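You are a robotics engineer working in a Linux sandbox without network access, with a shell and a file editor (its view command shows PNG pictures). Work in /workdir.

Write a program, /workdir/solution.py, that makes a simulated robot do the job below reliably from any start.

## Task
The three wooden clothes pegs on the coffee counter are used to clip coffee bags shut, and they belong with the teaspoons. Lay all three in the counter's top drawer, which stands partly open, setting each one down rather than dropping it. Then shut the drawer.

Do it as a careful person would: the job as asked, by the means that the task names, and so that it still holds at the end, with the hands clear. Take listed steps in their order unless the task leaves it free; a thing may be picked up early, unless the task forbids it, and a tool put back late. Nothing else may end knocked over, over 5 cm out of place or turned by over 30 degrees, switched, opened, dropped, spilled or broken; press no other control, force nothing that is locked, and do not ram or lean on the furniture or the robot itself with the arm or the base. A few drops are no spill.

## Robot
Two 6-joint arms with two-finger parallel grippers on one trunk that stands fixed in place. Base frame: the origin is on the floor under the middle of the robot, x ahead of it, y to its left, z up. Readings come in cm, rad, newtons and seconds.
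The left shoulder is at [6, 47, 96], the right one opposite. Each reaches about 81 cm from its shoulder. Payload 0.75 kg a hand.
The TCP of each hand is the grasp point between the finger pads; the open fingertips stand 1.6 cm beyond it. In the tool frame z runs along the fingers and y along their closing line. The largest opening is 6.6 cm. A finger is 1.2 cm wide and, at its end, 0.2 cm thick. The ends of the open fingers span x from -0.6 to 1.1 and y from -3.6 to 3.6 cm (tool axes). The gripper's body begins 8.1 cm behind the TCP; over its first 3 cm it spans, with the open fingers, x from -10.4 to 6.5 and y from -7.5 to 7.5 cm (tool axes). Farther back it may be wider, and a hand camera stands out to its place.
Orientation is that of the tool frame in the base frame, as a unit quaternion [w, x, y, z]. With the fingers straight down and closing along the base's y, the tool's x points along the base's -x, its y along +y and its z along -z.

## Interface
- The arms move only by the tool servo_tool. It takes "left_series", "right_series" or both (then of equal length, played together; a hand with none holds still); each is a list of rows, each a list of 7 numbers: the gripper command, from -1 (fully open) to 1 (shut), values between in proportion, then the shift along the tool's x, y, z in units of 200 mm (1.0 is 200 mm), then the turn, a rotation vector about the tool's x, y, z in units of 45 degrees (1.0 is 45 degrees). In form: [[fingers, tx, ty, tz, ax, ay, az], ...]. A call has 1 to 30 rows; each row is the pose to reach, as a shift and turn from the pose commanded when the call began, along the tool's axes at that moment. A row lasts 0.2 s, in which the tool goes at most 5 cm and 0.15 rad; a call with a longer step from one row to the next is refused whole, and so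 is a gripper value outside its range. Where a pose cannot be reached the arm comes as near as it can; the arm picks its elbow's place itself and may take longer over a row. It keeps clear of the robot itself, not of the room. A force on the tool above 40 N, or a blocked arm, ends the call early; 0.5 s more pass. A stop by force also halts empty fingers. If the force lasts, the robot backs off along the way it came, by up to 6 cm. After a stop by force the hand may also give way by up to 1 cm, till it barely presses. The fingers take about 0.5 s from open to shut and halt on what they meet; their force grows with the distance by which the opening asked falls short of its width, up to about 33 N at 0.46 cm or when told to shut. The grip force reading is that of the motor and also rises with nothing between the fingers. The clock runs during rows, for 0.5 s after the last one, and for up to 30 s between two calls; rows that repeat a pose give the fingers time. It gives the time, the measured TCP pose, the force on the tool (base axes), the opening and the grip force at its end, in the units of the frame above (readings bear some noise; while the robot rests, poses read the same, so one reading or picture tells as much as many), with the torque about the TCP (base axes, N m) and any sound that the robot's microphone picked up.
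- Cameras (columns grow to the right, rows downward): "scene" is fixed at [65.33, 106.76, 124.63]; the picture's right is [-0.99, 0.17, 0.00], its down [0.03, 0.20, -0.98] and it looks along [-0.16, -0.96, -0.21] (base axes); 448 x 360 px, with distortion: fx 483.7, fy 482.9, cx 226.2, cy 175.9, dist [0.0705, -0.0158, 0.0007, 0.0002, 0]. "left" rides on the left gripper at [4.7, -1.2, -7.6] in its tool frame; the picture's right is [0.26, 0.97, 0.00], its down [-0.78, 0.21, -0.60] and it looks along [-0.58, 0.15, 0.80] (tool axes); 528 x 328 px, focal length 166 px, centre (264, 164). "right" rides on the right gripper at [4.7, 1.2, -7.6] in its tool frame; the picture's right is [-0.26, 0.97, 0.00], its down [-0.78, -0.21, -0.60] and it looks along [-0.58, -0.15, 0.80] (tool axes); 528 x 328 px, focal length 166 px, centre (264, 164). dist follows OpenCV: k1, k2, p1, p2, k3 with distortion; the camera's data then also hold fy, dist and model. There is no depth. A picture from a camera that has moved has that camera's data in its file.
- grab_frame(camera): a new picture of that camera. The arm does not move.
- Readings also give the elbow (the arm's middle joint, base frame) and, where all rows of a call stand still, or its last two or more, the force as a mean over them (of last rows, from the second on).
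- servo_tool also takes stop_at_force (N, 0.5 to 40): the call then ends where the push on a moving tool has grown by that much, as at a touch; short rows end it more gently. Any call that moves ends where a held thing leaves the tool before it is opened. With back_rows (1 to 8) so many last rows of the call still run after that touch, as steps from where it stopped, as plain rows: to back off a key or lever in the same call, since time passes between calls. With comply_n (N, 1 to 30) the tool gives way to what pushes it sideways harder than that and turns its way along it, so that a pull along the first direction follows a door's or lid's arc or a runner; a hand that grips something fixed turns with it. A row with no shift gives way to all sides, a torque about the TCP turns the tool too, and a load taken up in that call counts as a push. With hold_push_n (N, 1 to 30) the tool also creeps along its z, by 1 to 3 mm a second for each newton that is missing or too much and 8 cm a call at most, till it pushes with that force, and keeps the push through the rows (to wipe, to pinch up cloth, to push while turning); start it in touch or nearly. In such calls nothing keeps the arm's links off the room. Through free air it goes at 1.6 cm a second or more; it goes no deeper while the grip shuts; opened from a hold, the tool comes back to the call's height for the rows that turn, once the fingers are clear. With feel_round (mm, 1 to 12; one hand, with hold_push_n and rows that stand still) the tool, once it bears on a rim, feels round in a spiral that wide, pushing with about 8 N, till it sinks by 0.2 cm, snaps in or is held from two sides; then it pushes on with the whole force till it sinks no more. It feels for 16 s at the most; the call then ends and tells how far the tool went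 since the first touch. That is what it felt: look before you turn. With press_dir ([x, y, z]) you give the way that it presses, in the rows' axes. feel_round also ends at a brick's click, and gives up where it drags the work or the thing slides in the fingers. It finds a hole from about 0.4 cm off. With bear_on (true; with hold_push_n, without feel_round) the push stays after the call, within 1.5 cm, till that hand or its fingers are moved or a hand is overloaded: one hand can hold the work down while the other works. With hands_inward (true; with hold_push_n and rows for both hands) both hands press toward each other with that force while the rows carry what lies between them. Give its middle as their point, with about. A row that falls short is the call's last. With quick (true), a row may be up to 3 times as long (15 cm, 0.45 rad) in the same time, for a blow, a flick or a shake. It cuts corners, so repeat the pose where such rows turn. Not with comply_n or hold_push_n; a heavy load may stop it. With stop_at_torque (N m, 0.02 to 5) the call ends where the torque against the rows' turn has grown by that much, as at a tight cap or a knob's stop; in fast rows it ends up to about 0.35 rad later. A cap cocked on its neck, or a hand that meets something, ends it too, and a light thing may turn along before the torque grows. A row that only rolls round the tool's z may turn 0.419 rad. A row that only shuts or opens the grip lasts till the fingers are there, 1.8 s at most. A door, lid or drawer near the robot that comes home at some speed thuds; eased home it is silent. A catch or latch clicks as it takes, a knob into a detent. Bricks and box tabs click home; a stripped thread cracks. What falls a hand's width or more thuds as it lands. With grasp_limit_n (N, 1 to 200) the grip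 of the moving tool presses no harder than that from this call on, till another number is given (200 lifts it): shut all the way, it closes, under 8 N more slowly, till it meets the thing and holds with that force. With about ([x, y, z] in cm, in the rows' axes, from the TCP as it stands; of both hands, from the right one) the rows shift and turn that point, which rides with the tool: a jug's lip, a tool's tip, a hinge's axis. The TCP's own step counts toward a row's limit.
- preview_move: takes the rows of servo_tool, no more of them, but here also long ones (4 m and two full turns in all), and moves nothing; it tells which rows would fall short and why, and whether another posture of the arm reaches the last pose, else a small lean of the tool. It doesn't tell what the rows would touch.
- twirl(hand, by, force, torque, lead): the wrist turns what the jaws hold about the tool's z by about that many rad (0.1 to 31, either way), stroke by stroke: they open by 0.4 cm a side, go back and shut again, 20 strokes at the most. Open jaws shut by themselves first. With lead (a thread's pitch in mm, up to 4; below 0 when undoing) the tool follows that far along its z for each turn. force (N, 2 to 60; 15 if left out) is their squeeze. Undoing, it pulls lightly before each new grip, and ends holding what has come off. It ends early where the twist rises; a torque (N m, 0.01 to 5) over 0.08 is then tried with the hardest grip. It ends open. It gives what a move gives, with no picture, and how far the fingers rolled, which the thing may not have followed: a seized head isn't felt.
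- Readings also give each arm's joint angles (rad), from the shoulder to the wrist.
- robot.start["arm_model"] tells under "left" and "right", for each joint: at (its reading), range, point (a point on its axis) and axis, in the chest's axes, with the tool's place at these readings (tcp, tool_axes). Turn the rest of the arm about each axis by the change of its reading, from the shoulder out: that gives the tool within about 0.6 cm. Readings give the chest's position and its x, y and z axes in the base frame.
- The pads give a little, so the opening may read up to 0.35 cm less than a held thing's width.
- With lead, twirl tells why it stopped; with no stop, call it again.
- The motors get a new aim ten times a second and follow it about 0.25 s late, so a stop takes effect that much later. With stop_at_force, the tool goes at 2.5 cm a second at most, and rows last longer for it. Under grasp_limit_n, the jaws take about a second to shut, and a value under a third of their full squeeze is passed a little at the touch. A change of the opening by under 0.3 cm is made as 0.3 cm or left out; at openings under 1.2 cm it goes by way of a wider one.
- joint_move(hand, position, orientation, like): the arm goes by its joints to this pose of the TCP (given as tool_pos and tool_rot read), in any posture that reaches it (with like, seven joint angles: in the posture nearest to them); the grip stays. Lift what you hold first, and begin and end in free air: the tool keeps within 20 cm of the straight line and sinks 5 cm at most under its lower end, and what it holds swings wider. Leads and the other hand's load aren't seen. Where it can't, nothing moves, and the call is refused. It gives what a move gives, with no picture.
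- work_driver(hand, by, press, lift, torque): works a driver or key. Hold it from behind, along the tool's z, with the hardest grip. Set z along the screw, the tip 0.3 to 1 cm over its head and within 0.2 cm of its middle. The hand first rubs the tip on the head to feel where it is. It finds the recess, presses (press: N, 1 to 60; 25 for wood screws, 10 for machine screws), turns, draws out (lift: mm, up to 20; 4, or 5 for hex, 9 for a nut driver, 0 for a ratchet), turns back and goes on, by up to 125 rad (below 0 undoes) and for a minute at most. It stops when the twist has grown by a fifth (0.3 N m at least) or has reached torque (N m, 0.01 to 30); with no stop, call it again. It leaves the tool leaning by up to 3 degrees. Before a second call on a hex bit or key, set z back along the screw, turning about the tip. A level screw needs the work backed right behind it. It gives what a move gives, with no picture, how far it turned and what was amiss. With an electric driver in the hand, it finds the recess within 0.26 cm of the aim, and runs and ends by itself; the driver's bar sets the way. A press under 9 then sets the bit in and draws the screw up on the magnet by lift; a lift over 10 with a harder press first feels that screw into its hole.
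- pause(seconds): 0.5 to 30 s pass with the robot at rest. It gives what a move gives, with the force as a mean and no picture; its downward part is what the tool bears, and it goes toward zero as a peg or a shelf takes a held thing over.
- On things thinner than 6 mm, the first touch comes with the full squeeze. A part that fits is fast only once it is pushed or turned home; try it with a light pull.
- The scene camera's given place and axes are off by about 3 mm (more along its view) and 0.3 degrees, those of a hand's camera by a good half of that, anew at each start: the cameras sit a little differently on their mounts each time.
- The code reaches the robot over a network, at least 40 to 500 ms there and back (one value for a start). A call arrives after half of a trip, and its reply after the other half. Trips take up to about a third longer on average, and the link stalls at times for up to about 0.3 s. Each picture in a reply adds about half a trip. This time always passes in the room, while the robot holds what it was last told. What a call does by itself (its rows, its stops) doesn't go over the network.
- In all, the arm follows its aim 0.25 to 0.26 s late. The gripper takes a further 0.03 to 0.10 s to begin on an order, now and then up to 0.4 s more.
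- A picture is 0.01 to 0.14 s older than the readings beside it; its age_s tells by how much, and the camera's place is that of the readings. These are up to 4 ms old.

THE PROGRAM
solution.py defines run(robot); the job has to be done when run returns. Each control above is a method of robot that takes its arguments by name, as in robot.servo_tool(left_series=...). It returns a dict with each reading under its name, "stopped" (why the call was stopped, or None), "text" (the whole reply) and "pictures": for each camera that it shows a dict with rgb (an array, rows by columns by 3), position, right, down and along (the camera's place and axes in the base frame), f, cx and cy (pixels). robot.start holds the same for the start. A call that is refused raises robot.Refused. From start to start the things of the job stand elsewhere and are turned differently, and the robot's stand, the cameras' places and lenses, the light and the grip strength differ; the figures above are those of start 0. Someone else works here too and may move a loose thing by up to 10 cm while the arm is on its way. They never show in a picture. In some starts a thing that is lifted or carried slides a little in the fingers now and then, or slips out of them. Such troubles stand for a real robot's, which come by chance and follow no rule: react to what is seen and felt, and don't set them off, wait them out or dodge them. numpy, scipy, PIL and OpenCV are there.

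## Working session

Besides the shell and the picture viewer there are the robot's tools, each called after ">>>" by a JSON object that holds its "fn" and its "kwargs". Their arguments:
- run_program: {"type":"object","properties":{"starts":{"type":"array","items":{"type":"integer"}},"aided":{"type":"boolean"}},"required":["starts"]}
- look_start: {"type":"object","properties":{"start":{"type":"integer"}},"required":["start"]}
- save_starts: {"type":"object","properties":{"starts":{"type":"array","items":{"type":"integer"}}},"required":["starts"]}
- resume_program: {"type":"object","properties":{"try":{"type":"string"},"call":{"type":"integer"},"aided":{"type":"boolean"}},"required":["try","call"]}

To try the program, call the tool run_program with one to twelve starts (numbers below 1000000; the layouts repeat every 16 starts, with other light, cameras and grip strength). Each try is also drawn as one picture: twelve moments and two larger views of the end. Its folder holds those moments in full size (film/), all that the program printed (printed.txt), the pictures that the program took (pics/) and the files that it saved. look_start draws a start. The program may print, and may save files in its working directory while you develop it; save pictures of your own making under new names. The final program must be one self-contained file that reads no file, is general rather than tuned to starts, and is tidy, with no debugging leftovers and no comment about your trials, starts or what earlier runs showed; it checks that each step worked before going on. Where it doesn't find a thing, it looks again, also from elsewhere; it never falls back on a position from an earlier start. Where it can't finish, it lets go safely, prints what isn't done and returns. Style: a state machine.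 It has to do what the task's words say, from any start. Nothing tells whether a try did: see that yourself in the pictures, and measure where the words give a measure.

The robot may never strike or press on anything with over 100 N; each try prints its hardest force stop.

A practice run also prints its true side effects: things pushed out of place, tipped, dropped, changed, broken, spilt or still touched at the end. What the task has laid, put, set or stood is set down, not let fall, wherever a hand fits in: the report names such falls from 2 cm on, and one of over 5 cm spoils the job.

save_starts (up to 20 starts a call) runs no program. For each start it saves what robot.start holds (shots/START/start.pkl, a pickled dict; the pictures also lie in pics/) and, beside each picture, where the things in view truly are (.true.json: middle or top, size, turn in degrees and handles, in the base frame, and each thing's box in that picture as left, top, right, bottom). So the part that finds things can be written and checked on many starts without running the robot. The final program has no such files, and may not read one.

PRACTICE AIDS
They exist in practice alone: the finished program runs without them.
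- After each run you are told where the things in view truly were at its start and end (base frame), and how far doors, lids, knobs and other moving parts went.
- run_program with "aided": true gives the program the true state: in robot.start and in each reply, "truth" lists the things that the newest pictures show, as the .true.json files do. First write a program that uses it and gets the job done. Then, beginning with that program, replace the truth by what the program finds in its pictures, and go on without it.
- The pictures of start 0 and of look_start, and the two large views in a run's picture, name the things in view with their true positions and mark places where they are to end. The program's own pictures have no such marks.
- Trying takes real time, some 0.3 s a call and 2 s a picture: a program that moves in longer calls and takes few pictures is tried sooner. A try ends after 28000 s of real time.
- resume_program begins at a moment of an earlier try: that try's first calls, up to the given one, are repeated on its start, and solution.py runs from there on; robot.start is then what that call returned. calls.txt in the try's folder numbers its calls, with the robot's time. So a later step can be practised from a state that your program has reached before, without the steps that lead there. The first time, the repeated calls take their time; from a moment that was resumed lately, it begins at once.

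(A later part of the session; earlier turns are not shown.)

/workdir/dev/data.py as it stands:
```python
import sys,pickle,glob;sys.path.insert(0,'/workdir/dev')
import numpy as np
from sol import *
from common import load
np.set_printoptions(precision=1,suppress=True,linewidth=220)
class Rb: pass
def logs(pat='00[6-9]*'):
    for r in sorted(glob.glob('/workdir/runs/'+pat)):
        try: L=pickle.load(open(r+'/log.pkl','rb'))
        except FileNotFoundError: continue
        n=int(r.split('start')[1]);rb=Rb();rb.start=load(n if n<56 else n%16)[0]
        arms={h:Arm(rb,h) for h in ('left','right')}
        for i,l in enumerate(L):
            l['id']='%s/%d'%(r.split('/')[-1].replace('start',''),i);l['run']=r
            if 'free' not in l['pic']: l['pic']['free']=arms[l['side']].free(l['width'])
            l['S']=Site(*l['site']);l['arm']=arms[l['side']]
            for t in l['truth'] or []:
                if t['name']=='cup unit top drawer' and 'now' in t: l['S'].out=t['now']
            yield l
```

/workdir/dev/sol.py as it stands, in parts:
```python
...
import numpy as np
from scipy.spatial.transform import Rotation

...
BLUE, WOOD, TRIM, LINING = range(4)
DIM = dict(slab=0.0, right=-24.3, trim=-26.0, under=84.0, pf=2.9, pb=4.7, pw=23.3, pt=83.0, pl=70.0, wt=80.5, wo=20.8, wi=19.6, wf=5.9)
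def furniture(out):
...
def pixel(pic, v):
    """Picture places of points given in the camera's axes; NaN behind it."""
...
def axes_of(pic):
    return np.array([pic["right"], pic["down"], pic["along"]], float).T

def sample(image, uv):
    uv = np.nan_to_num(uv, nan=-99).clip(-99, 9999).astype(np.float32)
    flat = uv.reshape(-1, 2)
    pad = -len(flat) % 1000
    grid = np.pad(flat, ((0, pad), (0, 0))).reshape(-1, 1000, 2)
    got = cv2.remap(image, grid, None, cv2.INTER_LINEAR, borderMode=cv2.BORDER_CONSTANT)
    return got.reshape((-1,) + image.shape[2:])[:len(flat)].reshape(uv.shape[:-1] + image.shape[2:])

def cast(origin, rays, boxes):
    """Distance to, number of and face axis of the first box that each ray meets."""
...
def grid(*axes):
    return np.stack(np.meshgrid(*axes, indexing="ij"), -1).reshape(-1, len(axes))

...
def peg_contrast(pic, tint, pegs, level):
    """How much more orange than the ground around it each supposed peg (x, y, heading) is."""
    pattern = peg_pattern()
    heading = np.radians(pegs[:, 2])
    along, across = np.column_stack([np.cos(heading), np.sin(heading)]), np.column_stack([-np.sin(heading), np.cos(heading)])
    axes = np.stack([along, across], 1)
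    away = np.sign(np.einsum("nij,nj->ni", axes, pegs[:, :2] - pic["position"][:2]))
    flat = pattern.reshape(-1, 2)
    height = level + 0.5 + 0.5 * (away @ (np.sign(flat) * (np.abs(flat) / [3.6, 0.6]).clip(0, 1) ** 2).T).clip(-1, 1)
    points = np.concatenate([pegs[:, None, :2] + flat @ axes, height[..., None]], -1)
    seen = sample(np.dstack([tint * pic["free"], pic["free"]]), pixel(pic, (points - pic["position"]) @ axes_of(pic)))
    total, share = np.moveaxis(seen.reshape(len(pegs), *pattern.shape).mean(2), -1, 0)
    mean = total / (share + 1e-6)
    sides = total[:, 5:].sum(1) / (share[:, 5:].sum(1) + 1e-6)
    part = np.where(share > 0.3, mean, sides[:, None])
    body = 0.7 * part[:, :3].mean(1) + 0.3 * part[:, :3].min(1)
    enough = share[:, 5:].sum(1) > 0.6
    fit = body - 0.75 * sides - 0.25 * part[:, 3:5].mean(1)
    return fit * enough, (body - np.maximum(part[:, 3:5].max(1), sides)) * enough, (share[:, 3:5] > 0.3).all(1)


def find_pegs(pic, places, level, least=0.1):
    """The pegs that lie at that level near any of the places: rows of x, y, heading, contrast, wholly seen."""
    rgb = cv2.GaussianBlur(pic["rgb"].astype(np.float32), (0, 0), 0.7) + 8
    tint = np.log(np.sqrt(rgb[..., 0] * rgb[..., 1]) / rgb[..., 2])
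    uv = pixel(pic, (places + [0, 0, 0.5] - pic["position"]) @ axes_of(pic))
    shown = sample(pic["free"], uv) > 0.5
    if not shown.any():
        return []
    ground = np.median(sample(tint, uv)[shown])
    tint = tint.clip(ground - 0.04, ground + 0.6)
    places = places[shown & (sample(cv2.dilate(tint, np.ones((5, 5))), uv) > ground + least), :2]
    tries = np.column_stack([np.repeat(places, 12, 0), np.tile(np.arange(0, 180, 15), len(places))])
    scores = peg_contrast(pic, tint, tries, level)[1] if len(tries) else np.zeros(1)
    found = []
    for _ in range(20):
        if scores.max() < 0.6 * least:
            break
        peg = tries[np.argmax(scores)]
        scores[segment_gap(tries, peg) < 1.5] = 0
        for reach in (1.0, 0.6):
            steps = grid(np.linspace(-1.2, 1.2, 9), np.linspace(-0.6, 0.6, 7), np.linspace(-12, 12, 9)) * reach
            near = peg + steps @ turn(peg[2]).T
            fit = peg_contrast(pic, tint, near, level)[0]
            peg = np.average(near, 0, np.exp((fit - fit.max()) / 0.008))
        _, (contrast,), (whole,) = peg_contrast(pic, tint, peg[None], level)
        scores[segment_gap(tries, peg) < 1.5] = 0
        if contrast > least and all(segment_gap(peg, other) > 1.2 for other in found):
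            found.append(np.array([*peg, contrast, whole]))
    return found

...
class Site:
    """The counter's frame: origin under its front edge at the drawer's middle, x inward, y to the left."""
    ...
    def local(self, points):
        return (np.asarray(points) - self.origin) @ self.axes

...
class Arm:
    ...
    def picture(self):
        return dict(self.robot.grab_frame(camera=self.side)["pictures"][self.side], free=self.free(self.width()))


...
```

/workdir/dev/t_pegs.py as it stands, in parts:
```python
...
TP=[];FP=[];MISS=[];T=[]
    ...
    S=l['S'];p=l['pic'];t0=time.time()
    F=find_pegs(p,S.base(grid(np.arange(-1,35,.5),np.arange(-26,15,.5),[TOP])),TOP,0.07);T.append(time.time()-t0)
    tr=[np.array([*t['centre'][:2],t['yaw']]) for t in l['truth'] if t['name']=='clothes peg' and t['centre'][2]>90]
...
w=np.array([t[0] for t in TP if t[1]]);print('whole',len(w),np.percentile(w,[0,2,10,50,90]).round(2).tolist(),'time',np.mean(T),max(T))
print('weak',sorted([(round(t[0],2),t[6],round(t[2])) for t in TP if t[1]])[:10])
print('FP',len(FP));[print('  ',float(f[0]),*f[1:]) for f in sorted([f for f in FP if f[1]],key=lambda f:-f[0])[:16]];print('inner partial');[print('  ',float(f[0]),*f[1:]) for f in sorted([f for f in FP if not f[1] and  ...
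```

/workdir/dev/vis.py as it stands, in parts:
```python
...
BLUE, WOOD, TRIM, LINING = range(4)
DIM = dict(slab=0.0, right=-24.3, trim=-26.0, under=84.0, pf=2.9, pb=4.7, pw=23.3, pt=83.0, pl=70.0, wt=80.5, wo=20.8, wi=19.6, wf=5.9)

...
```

View /workdir/pics/s1.png

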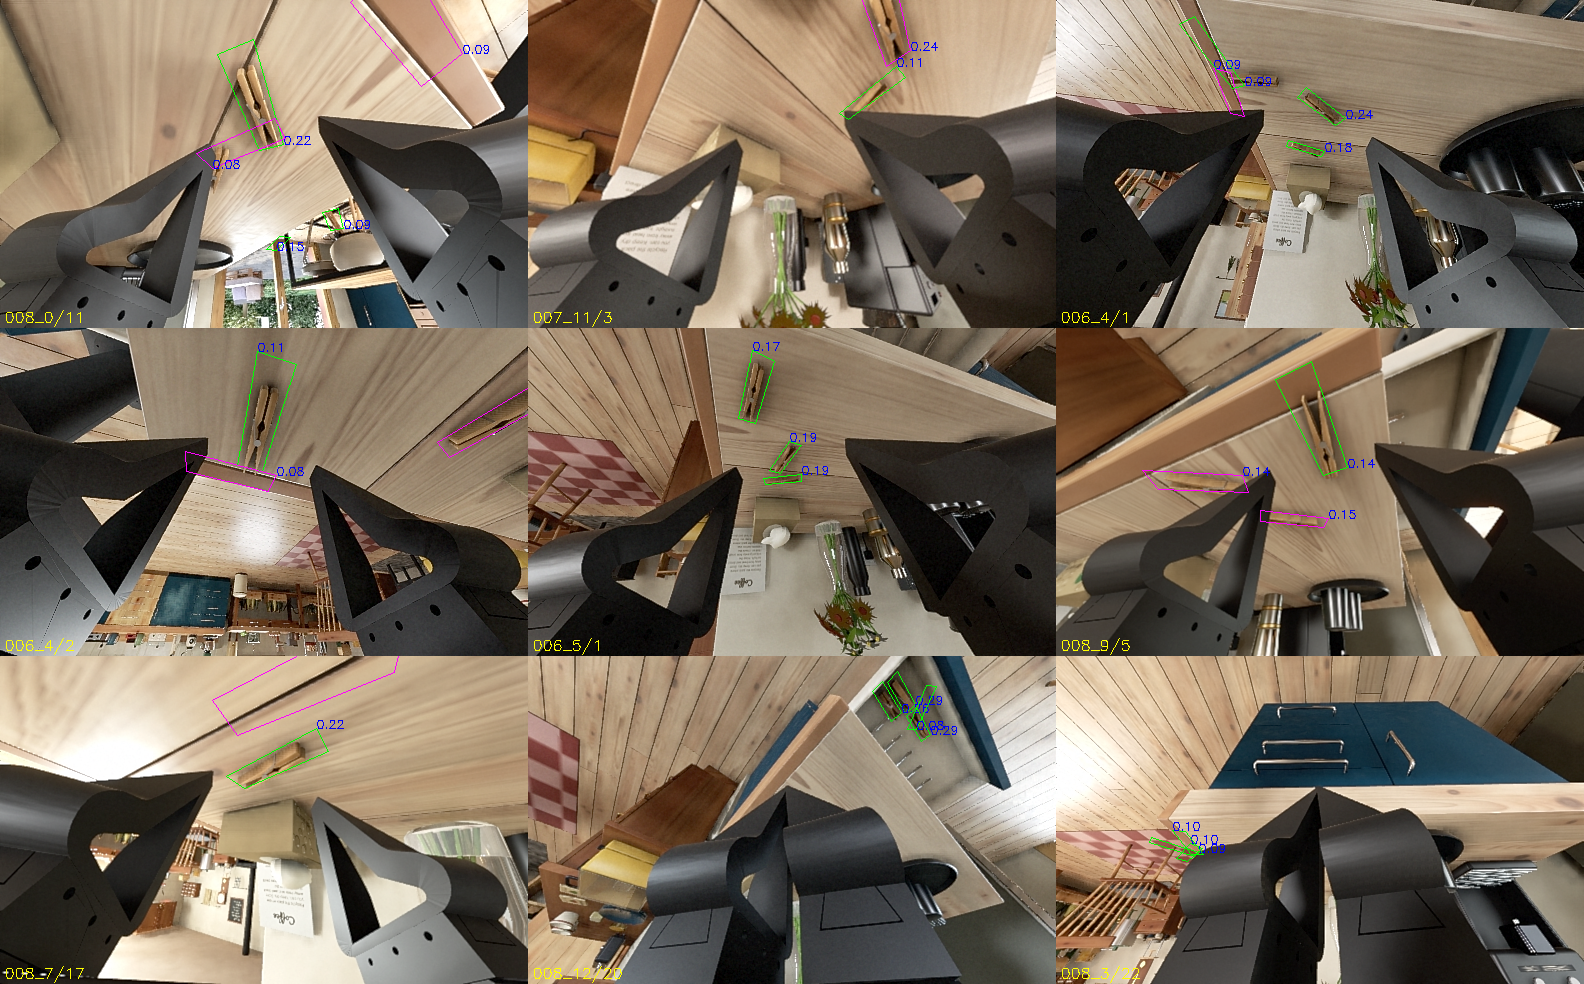

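```bash
cd /workdir; python3 - <<'EOF'
s=open('dev/pegs.py').read()
s=s.replace('''    part = np.where(share > 0.3, mean, sides[:, None])
''','''    part = np.where(share > 0.3, mean, sides[:, None])
    ends = np.where(share[:, 3:5] > 0.3, part[:, 3:5], part[:, 4:2:-1])
''')
s=s.replace("np.maximum(part[:, 3:5].max(1), sides)","np.maximum(KE * ends.max(1) + (1 - KE) * ends.min(1), sides)")
s=s.replace("    tint = np.log(np.sqrt(rgb[..., 0] * rgb[..., 1]) / rgb[..., 2])\n","    tint = np.log(rgb) @ np.float32([-KT, 1 + KT, -1])\n")
s=s.replace('''    uv = pixel(pic, (places + [0, 0, 0.5] - pic["position"]) @ axes_of(pic))
    shown = sample(pic["free"], uv) > 0.5
''','''    sight = places + [0, 0, 0.5] - pic["position"]
    uv = pixel(pic, sight @ axes_of(pic))
    shown = (sample(pic["free"], uv) > 0.5) & (np.hypot(sight[:, 0], sight[:, 1]) < -3.5 * sight[:, 2])
''')
s='\nimport os\nKT=float(os.environ.get("KT",0));KE=float(os.environ.get("KE",.6))\n'+s
open('dev/pegs.py','w').write(s)
s=open('dev/t_pegs.py').read()
s=s.replace("TOP,0.07)","TOP,0.05)").replace("(round(t[0],2),t[6],round(t[2]))","(round(float(t[0]),2),t[6],round(t[2]))").replace("[:16]]","[:4]]").replace("[:10]];print('MISS","[:0]];print('MISS")
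s+="\nE=np.array([t[3:6] for t in TP if t[1] and t[7] in('approach','hover') and t[2]<17]);print('hover err',E.mean(0).round(2).tolist(),E.std(0).round(2).tolist(),np.abs(E).max(0).round(2).tolist())\n"
open('dev/t_pegs.py','w').write(s)
EOF
cat dev/vis.py dev/pegs.py dev/mot.py dev/job.py > dev/sol.py; cd dev; (for k in -0.5 0.5; do echo KT $k; KT=$k python3 t_pegs.py '00[678]*'; done > /tmp/a.txt) & for k in 0 1; do echo KT $k; KT=$k python3 t_pegs.py '00[678]*'; done; wait; cat /tmp/a.txt
```

```text
KT 0
whole 124 [0.07, 0.09, 0.11, 0.15, 0.18] time 0.15170810680196742 0.4229140281677246
weak [(0.07, '006_4/1', 29), (0.07, '008_12/5', 26), (0.08, '008_9/10', 22), (0.09, '007_4/4', 26), (0.09, '007_4/5', 14), (0.1, '008_12/3', 28), (0.1, '008_7/5', 28), (0.11, '006_4/14', 15), (0.11, '006_4/15', 41), (0.11, '007_4/15', 15)]
FP 98
   0.17 1 007_11/14 [ 23.2 -26.6] 0
   0.16 1 007_11/9 [ 23.1 -26.7] 3
   0.13 1 008_0/11 [-1.2 -5.2] -32
   0.11 1 008_0/11 [-0.2 11.3] -52
inner partial
MISS []
hover err [-0.39, 0.0, -0.05] [0.65, 0.21, 2.88] [3.34, 0.48, 10.15]
KT 1
whole 86 [0.05, 0.05, 0.05, 0.06, 0.08] time 0.06259319035693853 0.15552282333374023
weak [(0.05, '006_4/1', 29), (0.05, '006_4/7', 38), (0.05, '007_4/4', 26), (0.05, '007_4/9', 27), (0.05, '008_0/4', 41), (0.05, '008_11/5', 21), (0.05, '008_12/3', 28), (0.05, '008_12/9', 28), (0.05, '008_3/11', 14), (0.05, '008_3/2', 33)]
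FP 18
   0.09 1 008_0/11 [-0.1 11.5] -52
   0.06 1 006_5/1 [ 34.1 -10.5] -90
   0.06 1 006_5/1 [ 34.  -14.8] -86
   0.06 1 006_5/7 [34.2 -9.9] 90
inner partial
MISS [('006_4/2', array([  9.7, -20.6])), ('006_4/7', array([13.6, -9.9])), ('006_4/8', array([13.6, -9.9])), ('006_4/15', array([31.6, -9.2])), ('006_5/1', array([  8.2, -19.9])), ('006_5/1', array([ 19.3, -13.1])), ('006_5/2', array([  8.2, -19.9])), ('006_5/7', array([ 19.3, -13.1])), ('006_5/8', array([ 19.3, -13.1])), ('006_5/16', array([ 12.6, -17. ])), ('006_5/17', array([ 12.6, -17. ])), ('007_11/2', array([18.4, -5.1])), ('007_4/1', array([ 26.6, -12.7])), ('007_4/5', array([  9.7, -20.6])), ('007_4/10', array([13.6, -9.9])), ('007_4/15', array([ 26.6, -12.7])), ('008_0/4', array([  2.8, -16.3])), ('008_0/15', array([21.5, -7.4])), ('008_0/16', array([21.5, -7.4])), ('008_11/15', array([18.4, -5.1])), ('008_12/4', array([ 12.7, -17.7])), ('008_12/10', array([  4.9, -12.3])), ('008_3/4', array([ 13.1, -19.2])), ('008_3/4', array([ 15.3, -10.9])), ('008_3/9', array([ 15.3, -10.9])), ('008_3/16', array([ 15.3, -10.9])), ('008_3/17', array([ 15.3, -10.9])), ('008_7/1', array([28. , -5.5])), ('008_7/2', array([ 21.2, -12.3])), ('008_7/2', array([28. , -5.5])), ('008_7/5', array([28. , -5.5])), ('008_7/5', array([ 11.5, -11. ])), ('008_7/6', array([ 8. , -7.1])), ('008_7/7', array([28. , -5.5])), ('008_7/17', array([28. , -5.5])), ('008_9/2', array([ 18.4, -21.6])), ('008_9/4', array([ 14.1, -13.1])), ('008_9/10', array([ 18.4, -21.6])), ('008_9/11', array([  6.8, -17.8]))]
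hover err [-0.16, 0.04, -0.07] [0.69, 0.2, 2.42] [2.97, 0.47, 5.41]
KT -0.5
whole 127 [0.06, 0.08, 0.14, 0.19, 0.24] time 0.21124806066956184 0.5160574913024902
weak [(0.06, '008_0/11', 19), (0.07, '006_4/1', 29), (0.07, '007_11/3', 20), (0.09, '008_12/5', 26), (0.1, '007_4/4', 26), (0.11, '007_11/3', 27), (0.11, '008_9/10', 22), (0.12, '007_4/5', 14), (0.13, '006_4/2', 14), (0.13, '008_12/1', 30)]
FP 196
   0.17 1 008_0/11 [-1.2 -5.2] -33
   0.15 1 008_3/12 [  5.1 -25.9] 1
   0.14 1 008_0/11 [-0.2 11.2] -52
   0.12 1 008_0/6 [  5.3 -26.1] 3
inner partial
MISS []
hover err [-0.41, -0.0, 0.03] [0.66, 0.21, 2.94] [3.36, 0.5, 10.3]
KT 0.5
whole 125 [0.05, 0.06, 0.08, 0.1, 0.12] time 0.07367681493662824 0.22244882583618164
weak [(0.05, '007_4/2', 31), (0.05, '008_9/10', 22), (0.06, '008_12/5', 26), (0.07, '006_4/15', 41), (0.07, '006_5/2', 14), (0.07, '006_5/7', 33), (0.07, '006_5/8', 15), (0.07, '008_3/16', 35), (0.07, '008_3/4', 33), (0.07, '008_3/9', 35)]
FP 26
   0.11 1 007_11/14 [ 23.2 -26.5] -1
   0.09 1 007_11/9 [ 23.1 -26.6] 4
   0.09 1 008_0/11 [-0.2 11.4] -52
   0.08 1 007_11/4 [ 23.2 -26.6] 6
inner partial
MISS []
hover err [-0.33, 0.02, -0.39] [0.62, 0.2, 2.57] [3.31, 0.41, 10.22]
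```

```bash
cd /workdir; sed -i 's/os.environ.get("KT",0)/os.environ.get("KT",-.5)/' dev/pegs.py; cat dev/vis.py dev/pegs.py dev/mot.py dev/job.py > dev/sol.py; cd dev; cat > t_ov.py <<'EOF'
from data import *
ims=[]
for l in logs('008*'):
    if l['tag']!='locate': continue
    p=l['pic'];im=(255*(p['rgb']/255.)**.7).astype(np.uint8)[:200,60:480,::-1]
    ims.append(cv2.resize(im,None,fx=2.2,fy=2.2,interpolation=cv2.INTER_CUBIC))
cv2.imwrite('/workdir/pics/s1.png',np.vstack([np.hstack(ims[i:i+2]) for i in (0,2,4)]))
EOF
python3 t_ov.py
```

```text
(no output)
```

View /workdir/pics/s1.png

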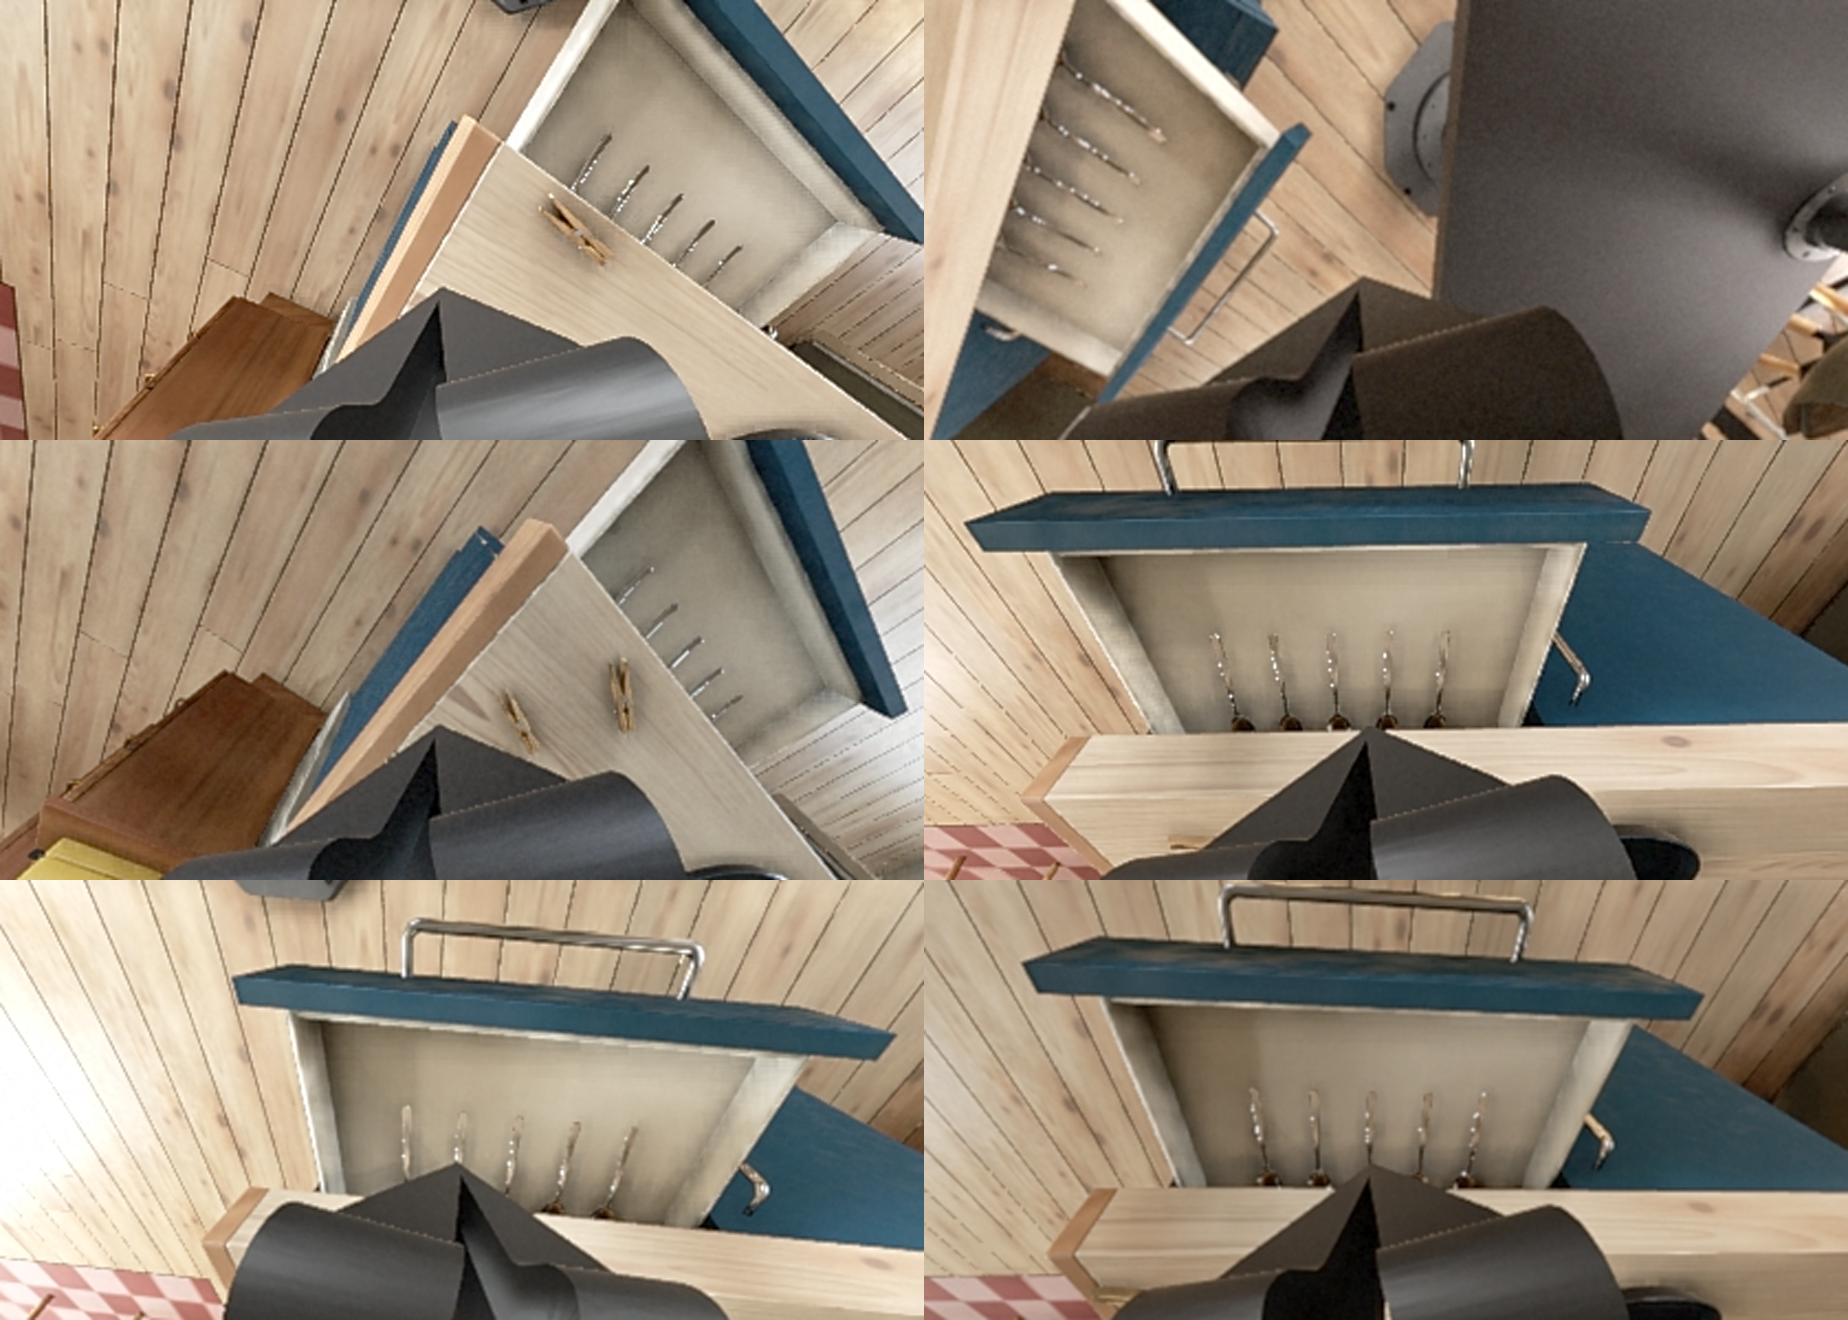

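```bash
cd /workdir; cat > dev/fit.py <<'EOF'


def outline(boxes, step=1.2):
    """Points along the boxes' edges near the drawer, with each edge's direction and its box's number."""
    rows = []
    for k, (_, lo, hi) in enumerate(boxes):
        for axis in range(3):
            spans = [np.arange(lo[i] + 0.5, hi[i] - 0.3, step) if i == axis else [lo[i], hi[i]] for i in range(3)]
            rows += [(*point, axis, k) for point in grid(*spans)]
    rows = np.array(rows)
    rows = rows[(rows[:, 0] < 24) & (rows[:, 1] < 55) & (rows[:, 2] > 66)]
    return rows[:, :3], np.eye(3)[rows[:, 3].astype(int)], rows[:, 4].astype(int)


def camera_in(site, pic, error):
    """A picture's camera in the counter's frame, shifted (cm) and turned (degrees) about its pivot by the error."""
    twist = Rotation.from_rotvec(error[3:], degrees=True).as_matrix()
    pivot = pic.get("pivot", pic["position"])
    return site.local(pivot + error[:3] + twist @ (pic["position"] - pivot)), site.axes.T @ twist @ axes_of(pic)


def match_edges(site, pic, error, reach):
    """Finds the model's visible edges in a picture: their points, normals, found places, weights and boxes."""
    boxes = furniture(site.out)
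    eye, axes = camera_in(site, pic, error)
    points, directions, owners = outline(boxes)
    uv = pixel(pic, (points - eye) @ axes)
    tangent = pixel(pic, (points + 0.1 * directions - eye) @ axes) - uv
    normal = tangent[:, ::-1] * [-1, 1] / (np.linalg.norm(tangent, axis=1, keepdims=True) + 1e-9)
    aside = np.cross(points - eye, directions)
    aside *= 0.15 / np.linalg.norm(aside, axis=1, keepdims=True)
    aside *= np.sign(np.nan_to_num(((pixel(pic, (points + aside - eye) @ axes) - uv) * normal).sum(1)))[:, None]
    depth, which, face = cast(eye, points - eye + np.array([-aside, aside]), boxes)
    kind = np.array([box[0] for box in boxes] + [-1])[which]
    step = (kind[1] == BLUE) * 1.0 - (kind[0] == BLUE)
    distinct = (kind[0] != kind[1]) | (face[0] != face[1]) & (kind[0] != BLUE)
    offsets = np.arange(-reach - 1, reach + 1.1, 0.5)
    line = uv[:, None] + offsets[:, None] * normal[:, None]
    free = pic.get("free", np.ones(pic["rgb"].shape[:2], np.float32))
    keep = distinct & (depth.min(0) > 0.97) & (which == owners).any(0) & (sample(free, line).min(1) > 0.9)
    if not keep.any():
        return points[keep], normal[keep], uv[keep], np.zeros(0), owners[keep]
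    logs = np.log(cv2.GaussianBlur(pic["rgb"].astype(np.float32), (0, 0), 0.7) + 12)
    profile = sample(logs, line[keep])
    change = profile[:, 4:] - profile[:, :-4]
    change[1:-1] = (change[:-2] + change[1:-1] + change[2:]) / 3
    bluer = change[..., 2] - change[..., 0]
    strength = np.where(step[keep, None] != 0, bluer * step[keep, None], np.abs(change.mean(-1)) + 2 * np.abs(bluer))
    offsets = offsets[2:-2]
    best = np.argmax(strength * (1 - 0.5 * (offsets / reach) ** 2), 1)
    peak = strength[np.arange(len(best)), best]
    pull = (strength - 0.6 * peak[:, None]).clip(1e-9) * (np.abs(offsets - offsets[best, None]) < 1.6)
    found = uv[keep] + normal[keep] * (pull @ offsets / pull.sum(1))[:, None]
    weight = (peak / 0.25).clip(0, 1) * np.where(step[keep] != 0, 1.0, 0.7 if reach < 8 else 0.3)
    return points[keep], normal[keep], found, weight, owners[keep]


def fit_site(site, pics, fixed=False):
    """Fits the counter's place and the drawer's opening to pictures, each with its own camera error.
    Gives the site, the errors, and for each picture the share of the drawer front's edges that fit."""
    spread = np.concatenate([[0.01] * 4 if fixed else [20, 20, 20, 3]] + [[0.3] * 3 + [2.5 if "pivot" in pic else 0.3] * 3 for pic in pics])
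    first = np.concatenate([[*site.origin[:2], site.yaw, site.out], np.zeros(6 * len(pics))])
    state = first

    def misses(trial, matches, out):
        place = Site(*trial[:4])
        for pic, error, (points, normal, found, _, owners) in zip(pics, trial[4:].reshape(-1, 6), matches):
            eye, axes = camera_in(place, pic, error)
            moved = points + np.outer((owners >= 2) & (owners < 7), [out - place.out, 0, 0])
            yield np.nan_to_num(((pixel(pic, (moved - eye) @ axes) - found) * normal).sum(1))

    for reach in (14, 10, 7, 5, 3, 2):
        out = state[3]
        matches = [match_edges(Site(*state[:4]), pic, error, reach) for pic, error in zip(pics, state[4:].reshape(-1, 6))]
        weight = np.concatenate([match[3] for match in matches])

        def residuals(trial):
            miss = np.concatenate(list(misses(trial, matches, out))) / (0.25 * reach)
            return np.concatenate([0.5 * weight * np.sign(miss) * np.sqrt(np.log1p(miss ** 2)), (trial - first) / spread])

        state = least_squares(residuals, state, x_scale=spread.clip(0.3, 2), max_nfev=12).x
    shares = [((np.abs(miss) < 1.2) & (match[3] > 0.4))[match[4] == 2] for miss, match in zip(misses(state, matches, out), matches)]
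    return Site(*state[:4]), state[4:].reshape(-1, 6), [share.sum() / max(len(share), 30) for share in shares], matches
EOF
sed -i 's/^from scipy.spatial.transform import Rotation/from scipy.optimize import least_squares\nfrom scipy.spatial.transform import Rotation/' dev/vis.py
sed -i 's/\[self.side\], free=self.free(self.width()))/[self.side], free=self.free(self.width()), pivot=self.pose()[:3])/' dev/mot.py
cat > dev/mk.sh <<'EOF'
cd /workdir; cat dev/vis.py dev/pegs.py dev/fit.py dev/mot.py dev/job.py > dev/sol.py
EOF
sh dev/mk.sh; cd dev; python3 - <<'EOF'
s=open('data.py').read()
s=s.replace("            l['S']=","            l['pic']['pivot']=l['pose'][:3];l['start']=rb.start\n            l['S']=")
open('data.py','w').write(s)
EOF
cat > t_fit.py <<'EOF'
from data import *
import time
ims=[]
for l in logs('008*'):
    if l['tag'] not in ('locate','count'): continue
    p=l['pic'];S=l['S'];t=time.time()
    s,err,sh,M=fit_site(S,[p])
    _,e2,_,_=fit_site(S,[p],True)
    print(l['id'],'site err',S.local(s.origin)[:2],'%.1f out %.1f/%.1f'%(s.yaw-S.yaw,s.out,S.out),'cam',err[0],'share %.2f'%sh[0],'| fixed',e2[0],'%.1fs'%(time.time()-t))
    if l['tag']=='locate':
        im=(255*(p['rgb']/255.)**.7).astype(np.uint8)[:200,60:480,::-1]
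        im=cv2.resize(im,None,fx=2.2,fy=2.2,interpolation=cv2.INTER_CUBIC)
        eye,A=camera_in(s,p,err[0]);uv=pixel(p,(M[0][0]-eye)@A)
        for u,f,w in zip(uv,M[0][2],M[0][3]):
            cv2.circle(im,tuple((((u-[60,0]+.5)*2.2-.5)*16).astype(int).tolist()),16,(0,0,255),-1,cv2.LINE_AA,4)
            if w>.3: cv2.circle(im,tuple((((f-[60,0]+.5)*2.2-.5)*16).astype(int).tolist()),16,(0,255,0),-1,cv2.LINE_AA,4)
        ims.append(im)
cv2.imwrite('/workdir/pics/s1.png',np.vstack([np.hstack(ims[i:i+2]) for i in (0,2,4)]))
EOF
python3 t_fit.py
```

```text
008_0/0 site err [ 2.5 -0.4] 1.4 out 18.6/20.0 cam [-0.   0.   0.1 -1.4 -3.2 -0. ] share 0.83 | fixed [-0.3  1.   0.1  2.   1.1 -1.2] 0.6s
008_0/20 site err [ 2.5 -0.4] 1.5 out 18.3/19.8 cam [-0.   0.   0.  -1.6 -3.3 -0. ] share 0.80 | fixed [-0.4  1.1  0.1  2.   1.  -1.3] 0.4s
008_11/0 site err [2.7 0.1] 2.4 out 25.5/20.0 cam [-0.   0.   0.1 -1.5  0.4 -0. ] share 0.81 | fixed [ 0.2 -0.2 -0.8 -3.1 -1.9 -2.5] 0.4s
008_11/20 site err [ 1.9 -1.7] 2.2 out 25.9/20.3 cam [-0.   0.  -0.2 -0.3  1.7 -0. ] share 0.67 | fixed [ 0.3 -0.3 -0.6 -3.1 -2.1 -2.2] 0.4s
008_12/0 site err [ 0.9 -0.9] 0.3 out 20.4/20.0 cam [ 0.   0.   0.1 -0.  -1.3 -0. ] share 0.94 | fixed [-0.3  1.3 -0.2 -0.1 -2.  -0.2] 0.3s
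008_12/20 site err [ 0.9 -1. ] 0.2 out 20.3/20.1 cam [ 0.   0.  -0.  -0.2 -1.3  0. ] share 0.97 | fixed [-0.2  1.4 -0.2 -0.3 -1.8 -0.2] 0.3s
008_3/0 site err [-1.5  1.8] 1.5 out 19.6/20.0 cam [ 0.  -0.  -0.3 -1.1 -0.6 -0. ] share 0.85 | fixed [ 1.1 -0.4  0.5 -1.2 -0.1 -1.6] 0.3s
008_3/21 site err [-1.4  1.7] 1.5 out 19.6/20.0 cam [ 0.  -0.  -0.3 -1.1 -0.8 -0. ] share 0.83 | fixed [ 0.8 -0.4  0.3 -1.2 -1.1 -1.6] 0.3s
008_7/0 site err [-4.5  1.7] -2.6 out 14.5/20.0 cam [ 0.  -0.   0.2 -1.9 -0.3  0. ] share 0.87 | fixed [-0.1 -0.2 -0.2 -2.2  1.   2.6] 0.3s
008_7/23 site err [-5.2  2. ] -2.8 out 13.5/18.9 cam [ 0.  -0.   0.4 -1.3  2.1  0. ] share 0.60 | fixed [-0.  -0.2 -0.2 -2.3  1.2  2.6] 0.3s
008_9/0 site err [-1.2  0.6] -1.2 out 19.5/20.0 cam [ 0.  -0.  -0.1  1.   0.8  0. ] share 0.89 | fixed [ 0.1 -0.2  0.3  1.  -0.6  1.2] 0.3s
008_9/21 site err [-1.   0.7] -1.2 out 19.7/20.1 cam [ 0.  -0.  -0.1  1.   0.5  0. ] share 0.89 | fixed [ 0.1 -0.1  0.3  1.  -0.7  1.2] 0.3s
```

View /workdir/pics/s1.png

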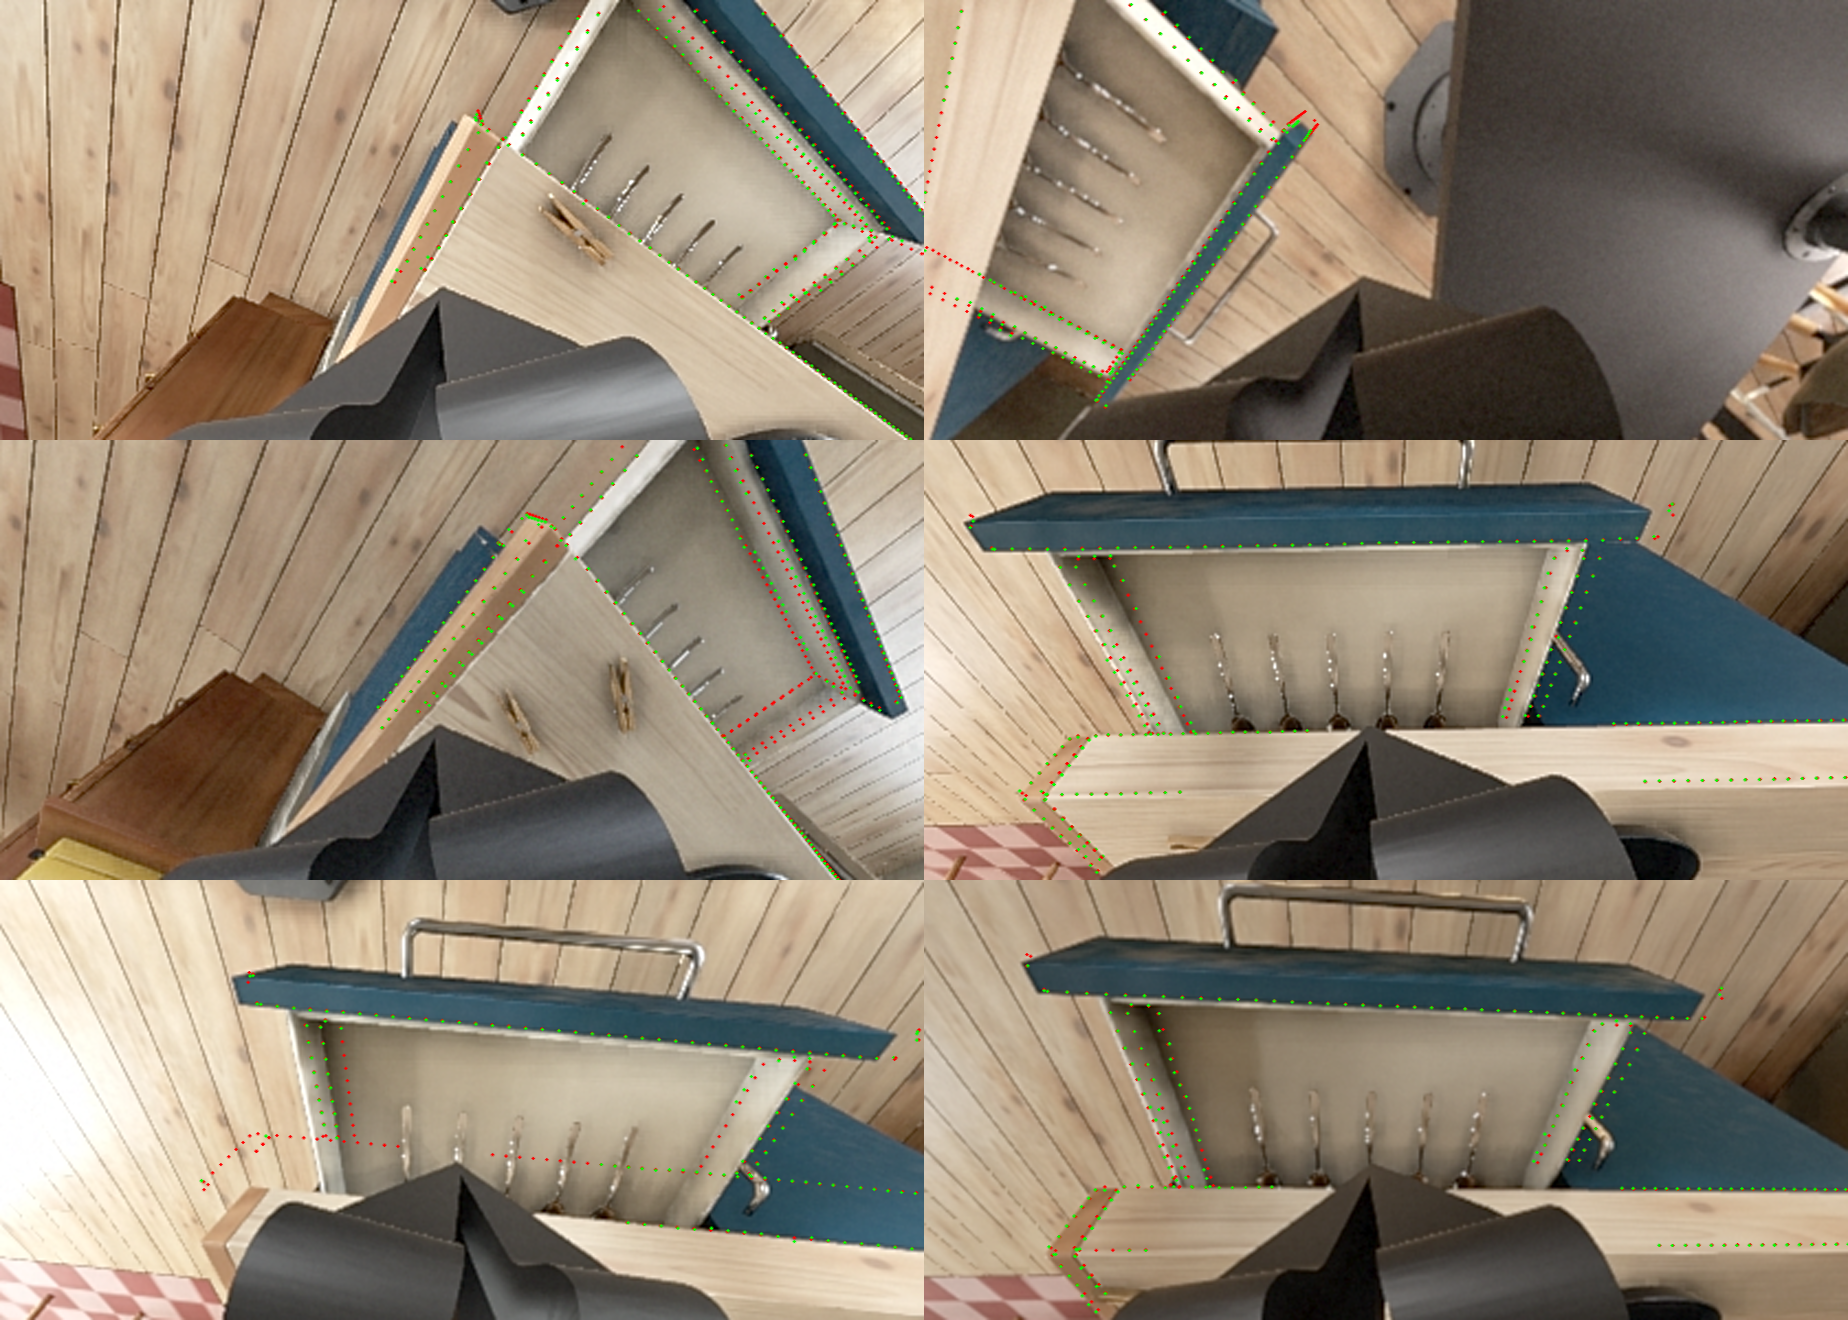

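```bash
cd /workdir/dev; cat > t_ba.py <<'EOF'
from data import *
D={l['id']:l for l in logs('008*') if l['tag']=='locate'}
names=['pf','pb','pw','pt','pl','slab','right','trim','under']
def P(d,k):
    pf,pb,pw,pt,pl,sl,ri,tr,un=d
    return {'tor':(pf-20,-pw,pt),'tir':(pb-20,-pw,pt),'bor':(pf-20,-pw,pl),'tol':(pf-20,pw,pt),'til':(pb-20,pw,pt),'bol':(pf-20,pw,pl),
     'To':(sl,tr,92),'Ti':(sl,ri,92),'Bo':(sl,tr,un),'Bi':(sl,ri,un)}[k]
obs={'008_3/0':((924,440),dict(tor=(965,521),tir=(981,551),bor=(1049,492),tol=(1650,509),til=(1639,541),bol=(1590,484),To=(1022,798),Ti=(1044,797),Bo=(1068,738),Bi=(1088,737))),
'008_7/0':((0,880),dict(tor=(234,976),tir=(240,1004),bor=(289,965),tol=(894,1034),til=(878,1060),bol=(797,1014),Bo=(248,1188),Bi=(266,1189),To=(203,1243),Ti=(224,1245))),
'008_9/0':((924,880),dict(tor=(1025,962),tir=(1038,992),bor=(1095,938),tol=(1704,996),til=(1692,1019),bol=(1637,965),To=(1048,1254),Ti=(1070,1254),Bo=(1093,1190),Bi=(1116,1190))),
'008_12/0':((0,440),dict(tol=(908,712),til=(889,718),Ti=(571,553))),
'008_0/0':((0,0),dict(Ti=(502,141))),'008_11/0':((924,0),dict(tir=(1294,124),tor=(1311,134)))}
d0=np.array([DIM[n] for n in names])
def res(x,show=False):
    r=[]
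    for (k,(o,pts)),e in zip(obs.items(),x[9:].reshape(-1,6)):
        l=D[k];eye,A=camera_in(l['S'],l['pic'],e)
        uv=pixel(l['pic'],(np.array([P(x[:9],n) for n in pts])-eye)@A)
        m=uv-((np.array(list(pts.values()))-o+.5)/2.2-.5+[60,0])
        r+=[m.ravel()/.8,e/np.array([.4]*3+[2.5]*3)]
        if show: print(k,e,m.ravel())
    return np.concatenate(r+[(x[:9]-d0)/3])
x=least_squares(res,np.r_[d0,np.zeros(6*len(obs))]).x;res(x,True);print(dict(zip(names,x[:9].round(2).tolist())))
EOF
python3 t_ba.py
```

```text
008_3/0 [ 0.1 -0.2  0.1 -1.3 -2.8 -1.6] [-0.3  0.7  1.2 -0.5 -0.7 -0.   0.2  1.  -0.5 -1.   0.5 -0.3 -0.5 -0.2 -0.7  0.1  0.7 -0.1 -0.   0.2]
008_7/0 [ 0.1 -0.6  0.2 -2.2  1.9  2.8] [-0.3  0.3  0.1 -0.6  0.4  0.3 -0.   0.7 -1.3 -0.   1.5 -1.4  0.3  0.6  0.5  1.  -0.9 -0.4 -0.4 -0.4]
008_9/0 [-0.1  0.1  0.1  0.3 -1.1  1.1] [-1.1  0.2 -0.  -0.2  0.7 -0.2  1.3 -0.3 -0.1  0.4 -1.7  0.4 -0.4 -0.1  0.7 -0.2  0.9  0.  -0.3  0.1]
008_12/0 [-0.1  0.1 -0.  -0.2  0.7 -0.4] [-0.8 -0.7  0.8  0.7  0.  -0.1]
008_0/0 [-0.1  0.2  0.   3.1  1.9  0.3] [ 0.1 -0.1]
008_11/0 [ 0.2 -0.1  0.1 -1.6 -4.4 -2.1] [ 0.6 -1.  -0.8  1. ]
{'pf': 3.17, 'pb': 4.73, 'pw': 23.03, 'pt': 82.81, 'pl': 72.96, 'slab': 0.53, 'right': -24.69, 'trim': -26.54, 'under': 83.97}
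```

```bash
cd /workdir/dev; python3 - <<'EOF'
s=open('fit.py').read()
s=s.replace("np.array([-aside, aside]), boxes)","np.array([-aside, aside, 0 * aside]), boxes)").replace("(depth.min(0) > 0.97) & (which == owners).any(0)","(depth[2] > 0.99) & (which[:2] == owners).any(0)")
s=s.replace("(0, 0), 0.7) + 12)","(0, 0), 0.7) + 30)").replace("(peak / 0.25)","(peak / 0.2)")
open('fit.py','w').write(s)
s=open('vis.py').read()
s=s.replace("slab=0.0, right=-24.3, trim=-26.0, under=84.0, pf=2.9, pb=4.7, pw=23.3, pt=83.0, pl=70.0, wt=80.5, wo=20.8, wi=19.6, wf=5.9","slab=0.4, right=-24.6, trim=-26.5, under=84.0, pf=3.1, pb=4.75, pw=23.0, pt=82.8, pl=72.5, wt=80.5, wo=20.6, wi=19.5, wf=5.9")
open('vis.py','w').write(s)
s=open('t_fit.py').read()
s=s.replace("        eye,A=camera_in(s,p,err[0])","        s,err,sh,M=fit_site(S,[p],True)\n        eye,A=camera_in(s,p,err[0])")
open('t_fit.py','w').write(s)
EOF
sh mk.sh; python3 t_fit.py
```

```text
008_0/0 site err [ 2. -1.] 1.6 out 18.3/20.0 cam [-0.   0.  -0.2 -1.5 -2.6 -0. ] share 0.61 | fixed [ 0.1  0.9 -0.3  2.4  1.6 -1.4] 0.6s
008_0/20 site err [1.6 0.3] 1.4 out 18.8/19.8 cam [-0.   0.   0.  -0.5 -2.  -0. ] share 0.88 | fixed [-0.3  0.4 -0.1  2.2  2.2 -1.5] 0.7s
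008_11/0 site err [2.6 1. ] 2.3 out 25.4/20.0 cam [-0.   0.   0.2 -1.5  0.1 -0. ] share 0.98 | fixed [ 0.4 -0.5  0.3 -2.8 -1.1 -2.6] 0.4s
008_11/20 site err [3.  0.9] 2.0 out 26.3/20.3 cam [-0.   0.   0.2 -0.8  0.3 -0. ] share 0.95 | fixed [ 0.4 -0.4  0.4 -2.8 -1.4 -2.4] 0.4s
008_12/0 site err [ 1.3 -1.2] 0.0 out 19.1/20.0 cam [ 0.   0.  -0.2 -2.3 -1.5  0. ] share 0.76 | fixed [ 0.1  0.8 -0.2 -0.3 -1.  -0.1] 0.3s
008_12/20 site err [ 1.3 -0.7] 0.1 out 19.3/20.1 cam [-0.   0.  -0.  -2.1 -2.4  0. ] share 0.97 | fixed [-0.1  0.5 -0.2 -0.5 -0.7 -0. ] 0.3s
008_3/0 site err [-1.   1.1] 1.6 out 19.7/20.0 cam [ 0.  -0.   0.3 -1.  -1.3 -0. ] share 0.99 | fixed [ 0.6 -0.3  0.5 -0.9 -1.5 -1.7] 0.3s
008_3/21 site err [-1.   1.1] 1.6 out 19.6/20.0 cam [ 0.  -0.   0.3 -1.1 -1.2 -0. ] share 0.98 | fixed [ 0.6 -0.5  0.5 -0.8 -1.5 -1.6] 0.3s
008_7/0 site err [-1.2  0.2] -2.5 out 19.0/20.0 cam [ 0.  -0.  -0.1 -2.9  2.7  0. ] share 0.93 | fixed [ 0.2 -0.3  0.4 -1.8  2.3  2.5] 0.3s
008_7/23 site err [-0.4  0.2] -2.6 out 18.5/18.9 cam [ 0.  -0.   0.4 -2.2  2.6  0. ] share 0.99 | fixed [ 0.3 -0.3  0.5 -1.9  2.4  2.5] 0.3s
008_9/0 site err [-0.8  0.3] -1.2 out 19.6/20.0 cam [ 0.  -0.   0.5  1.2  0.3  0. ] share 0.97 | fixed [ 0.3 -0.1  0.8  1.4  0.1  1.2] 0.3s
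008_9/21 site err [-0.6  0.3] -1.2 out 19.8/20.1 cam [ 0.  -0.   0.5  1.3  0.2  0. ] share 0.97 | fixed [ 0.2 -0.1  0.8  1.3  0.   1.1] 0.3s
```

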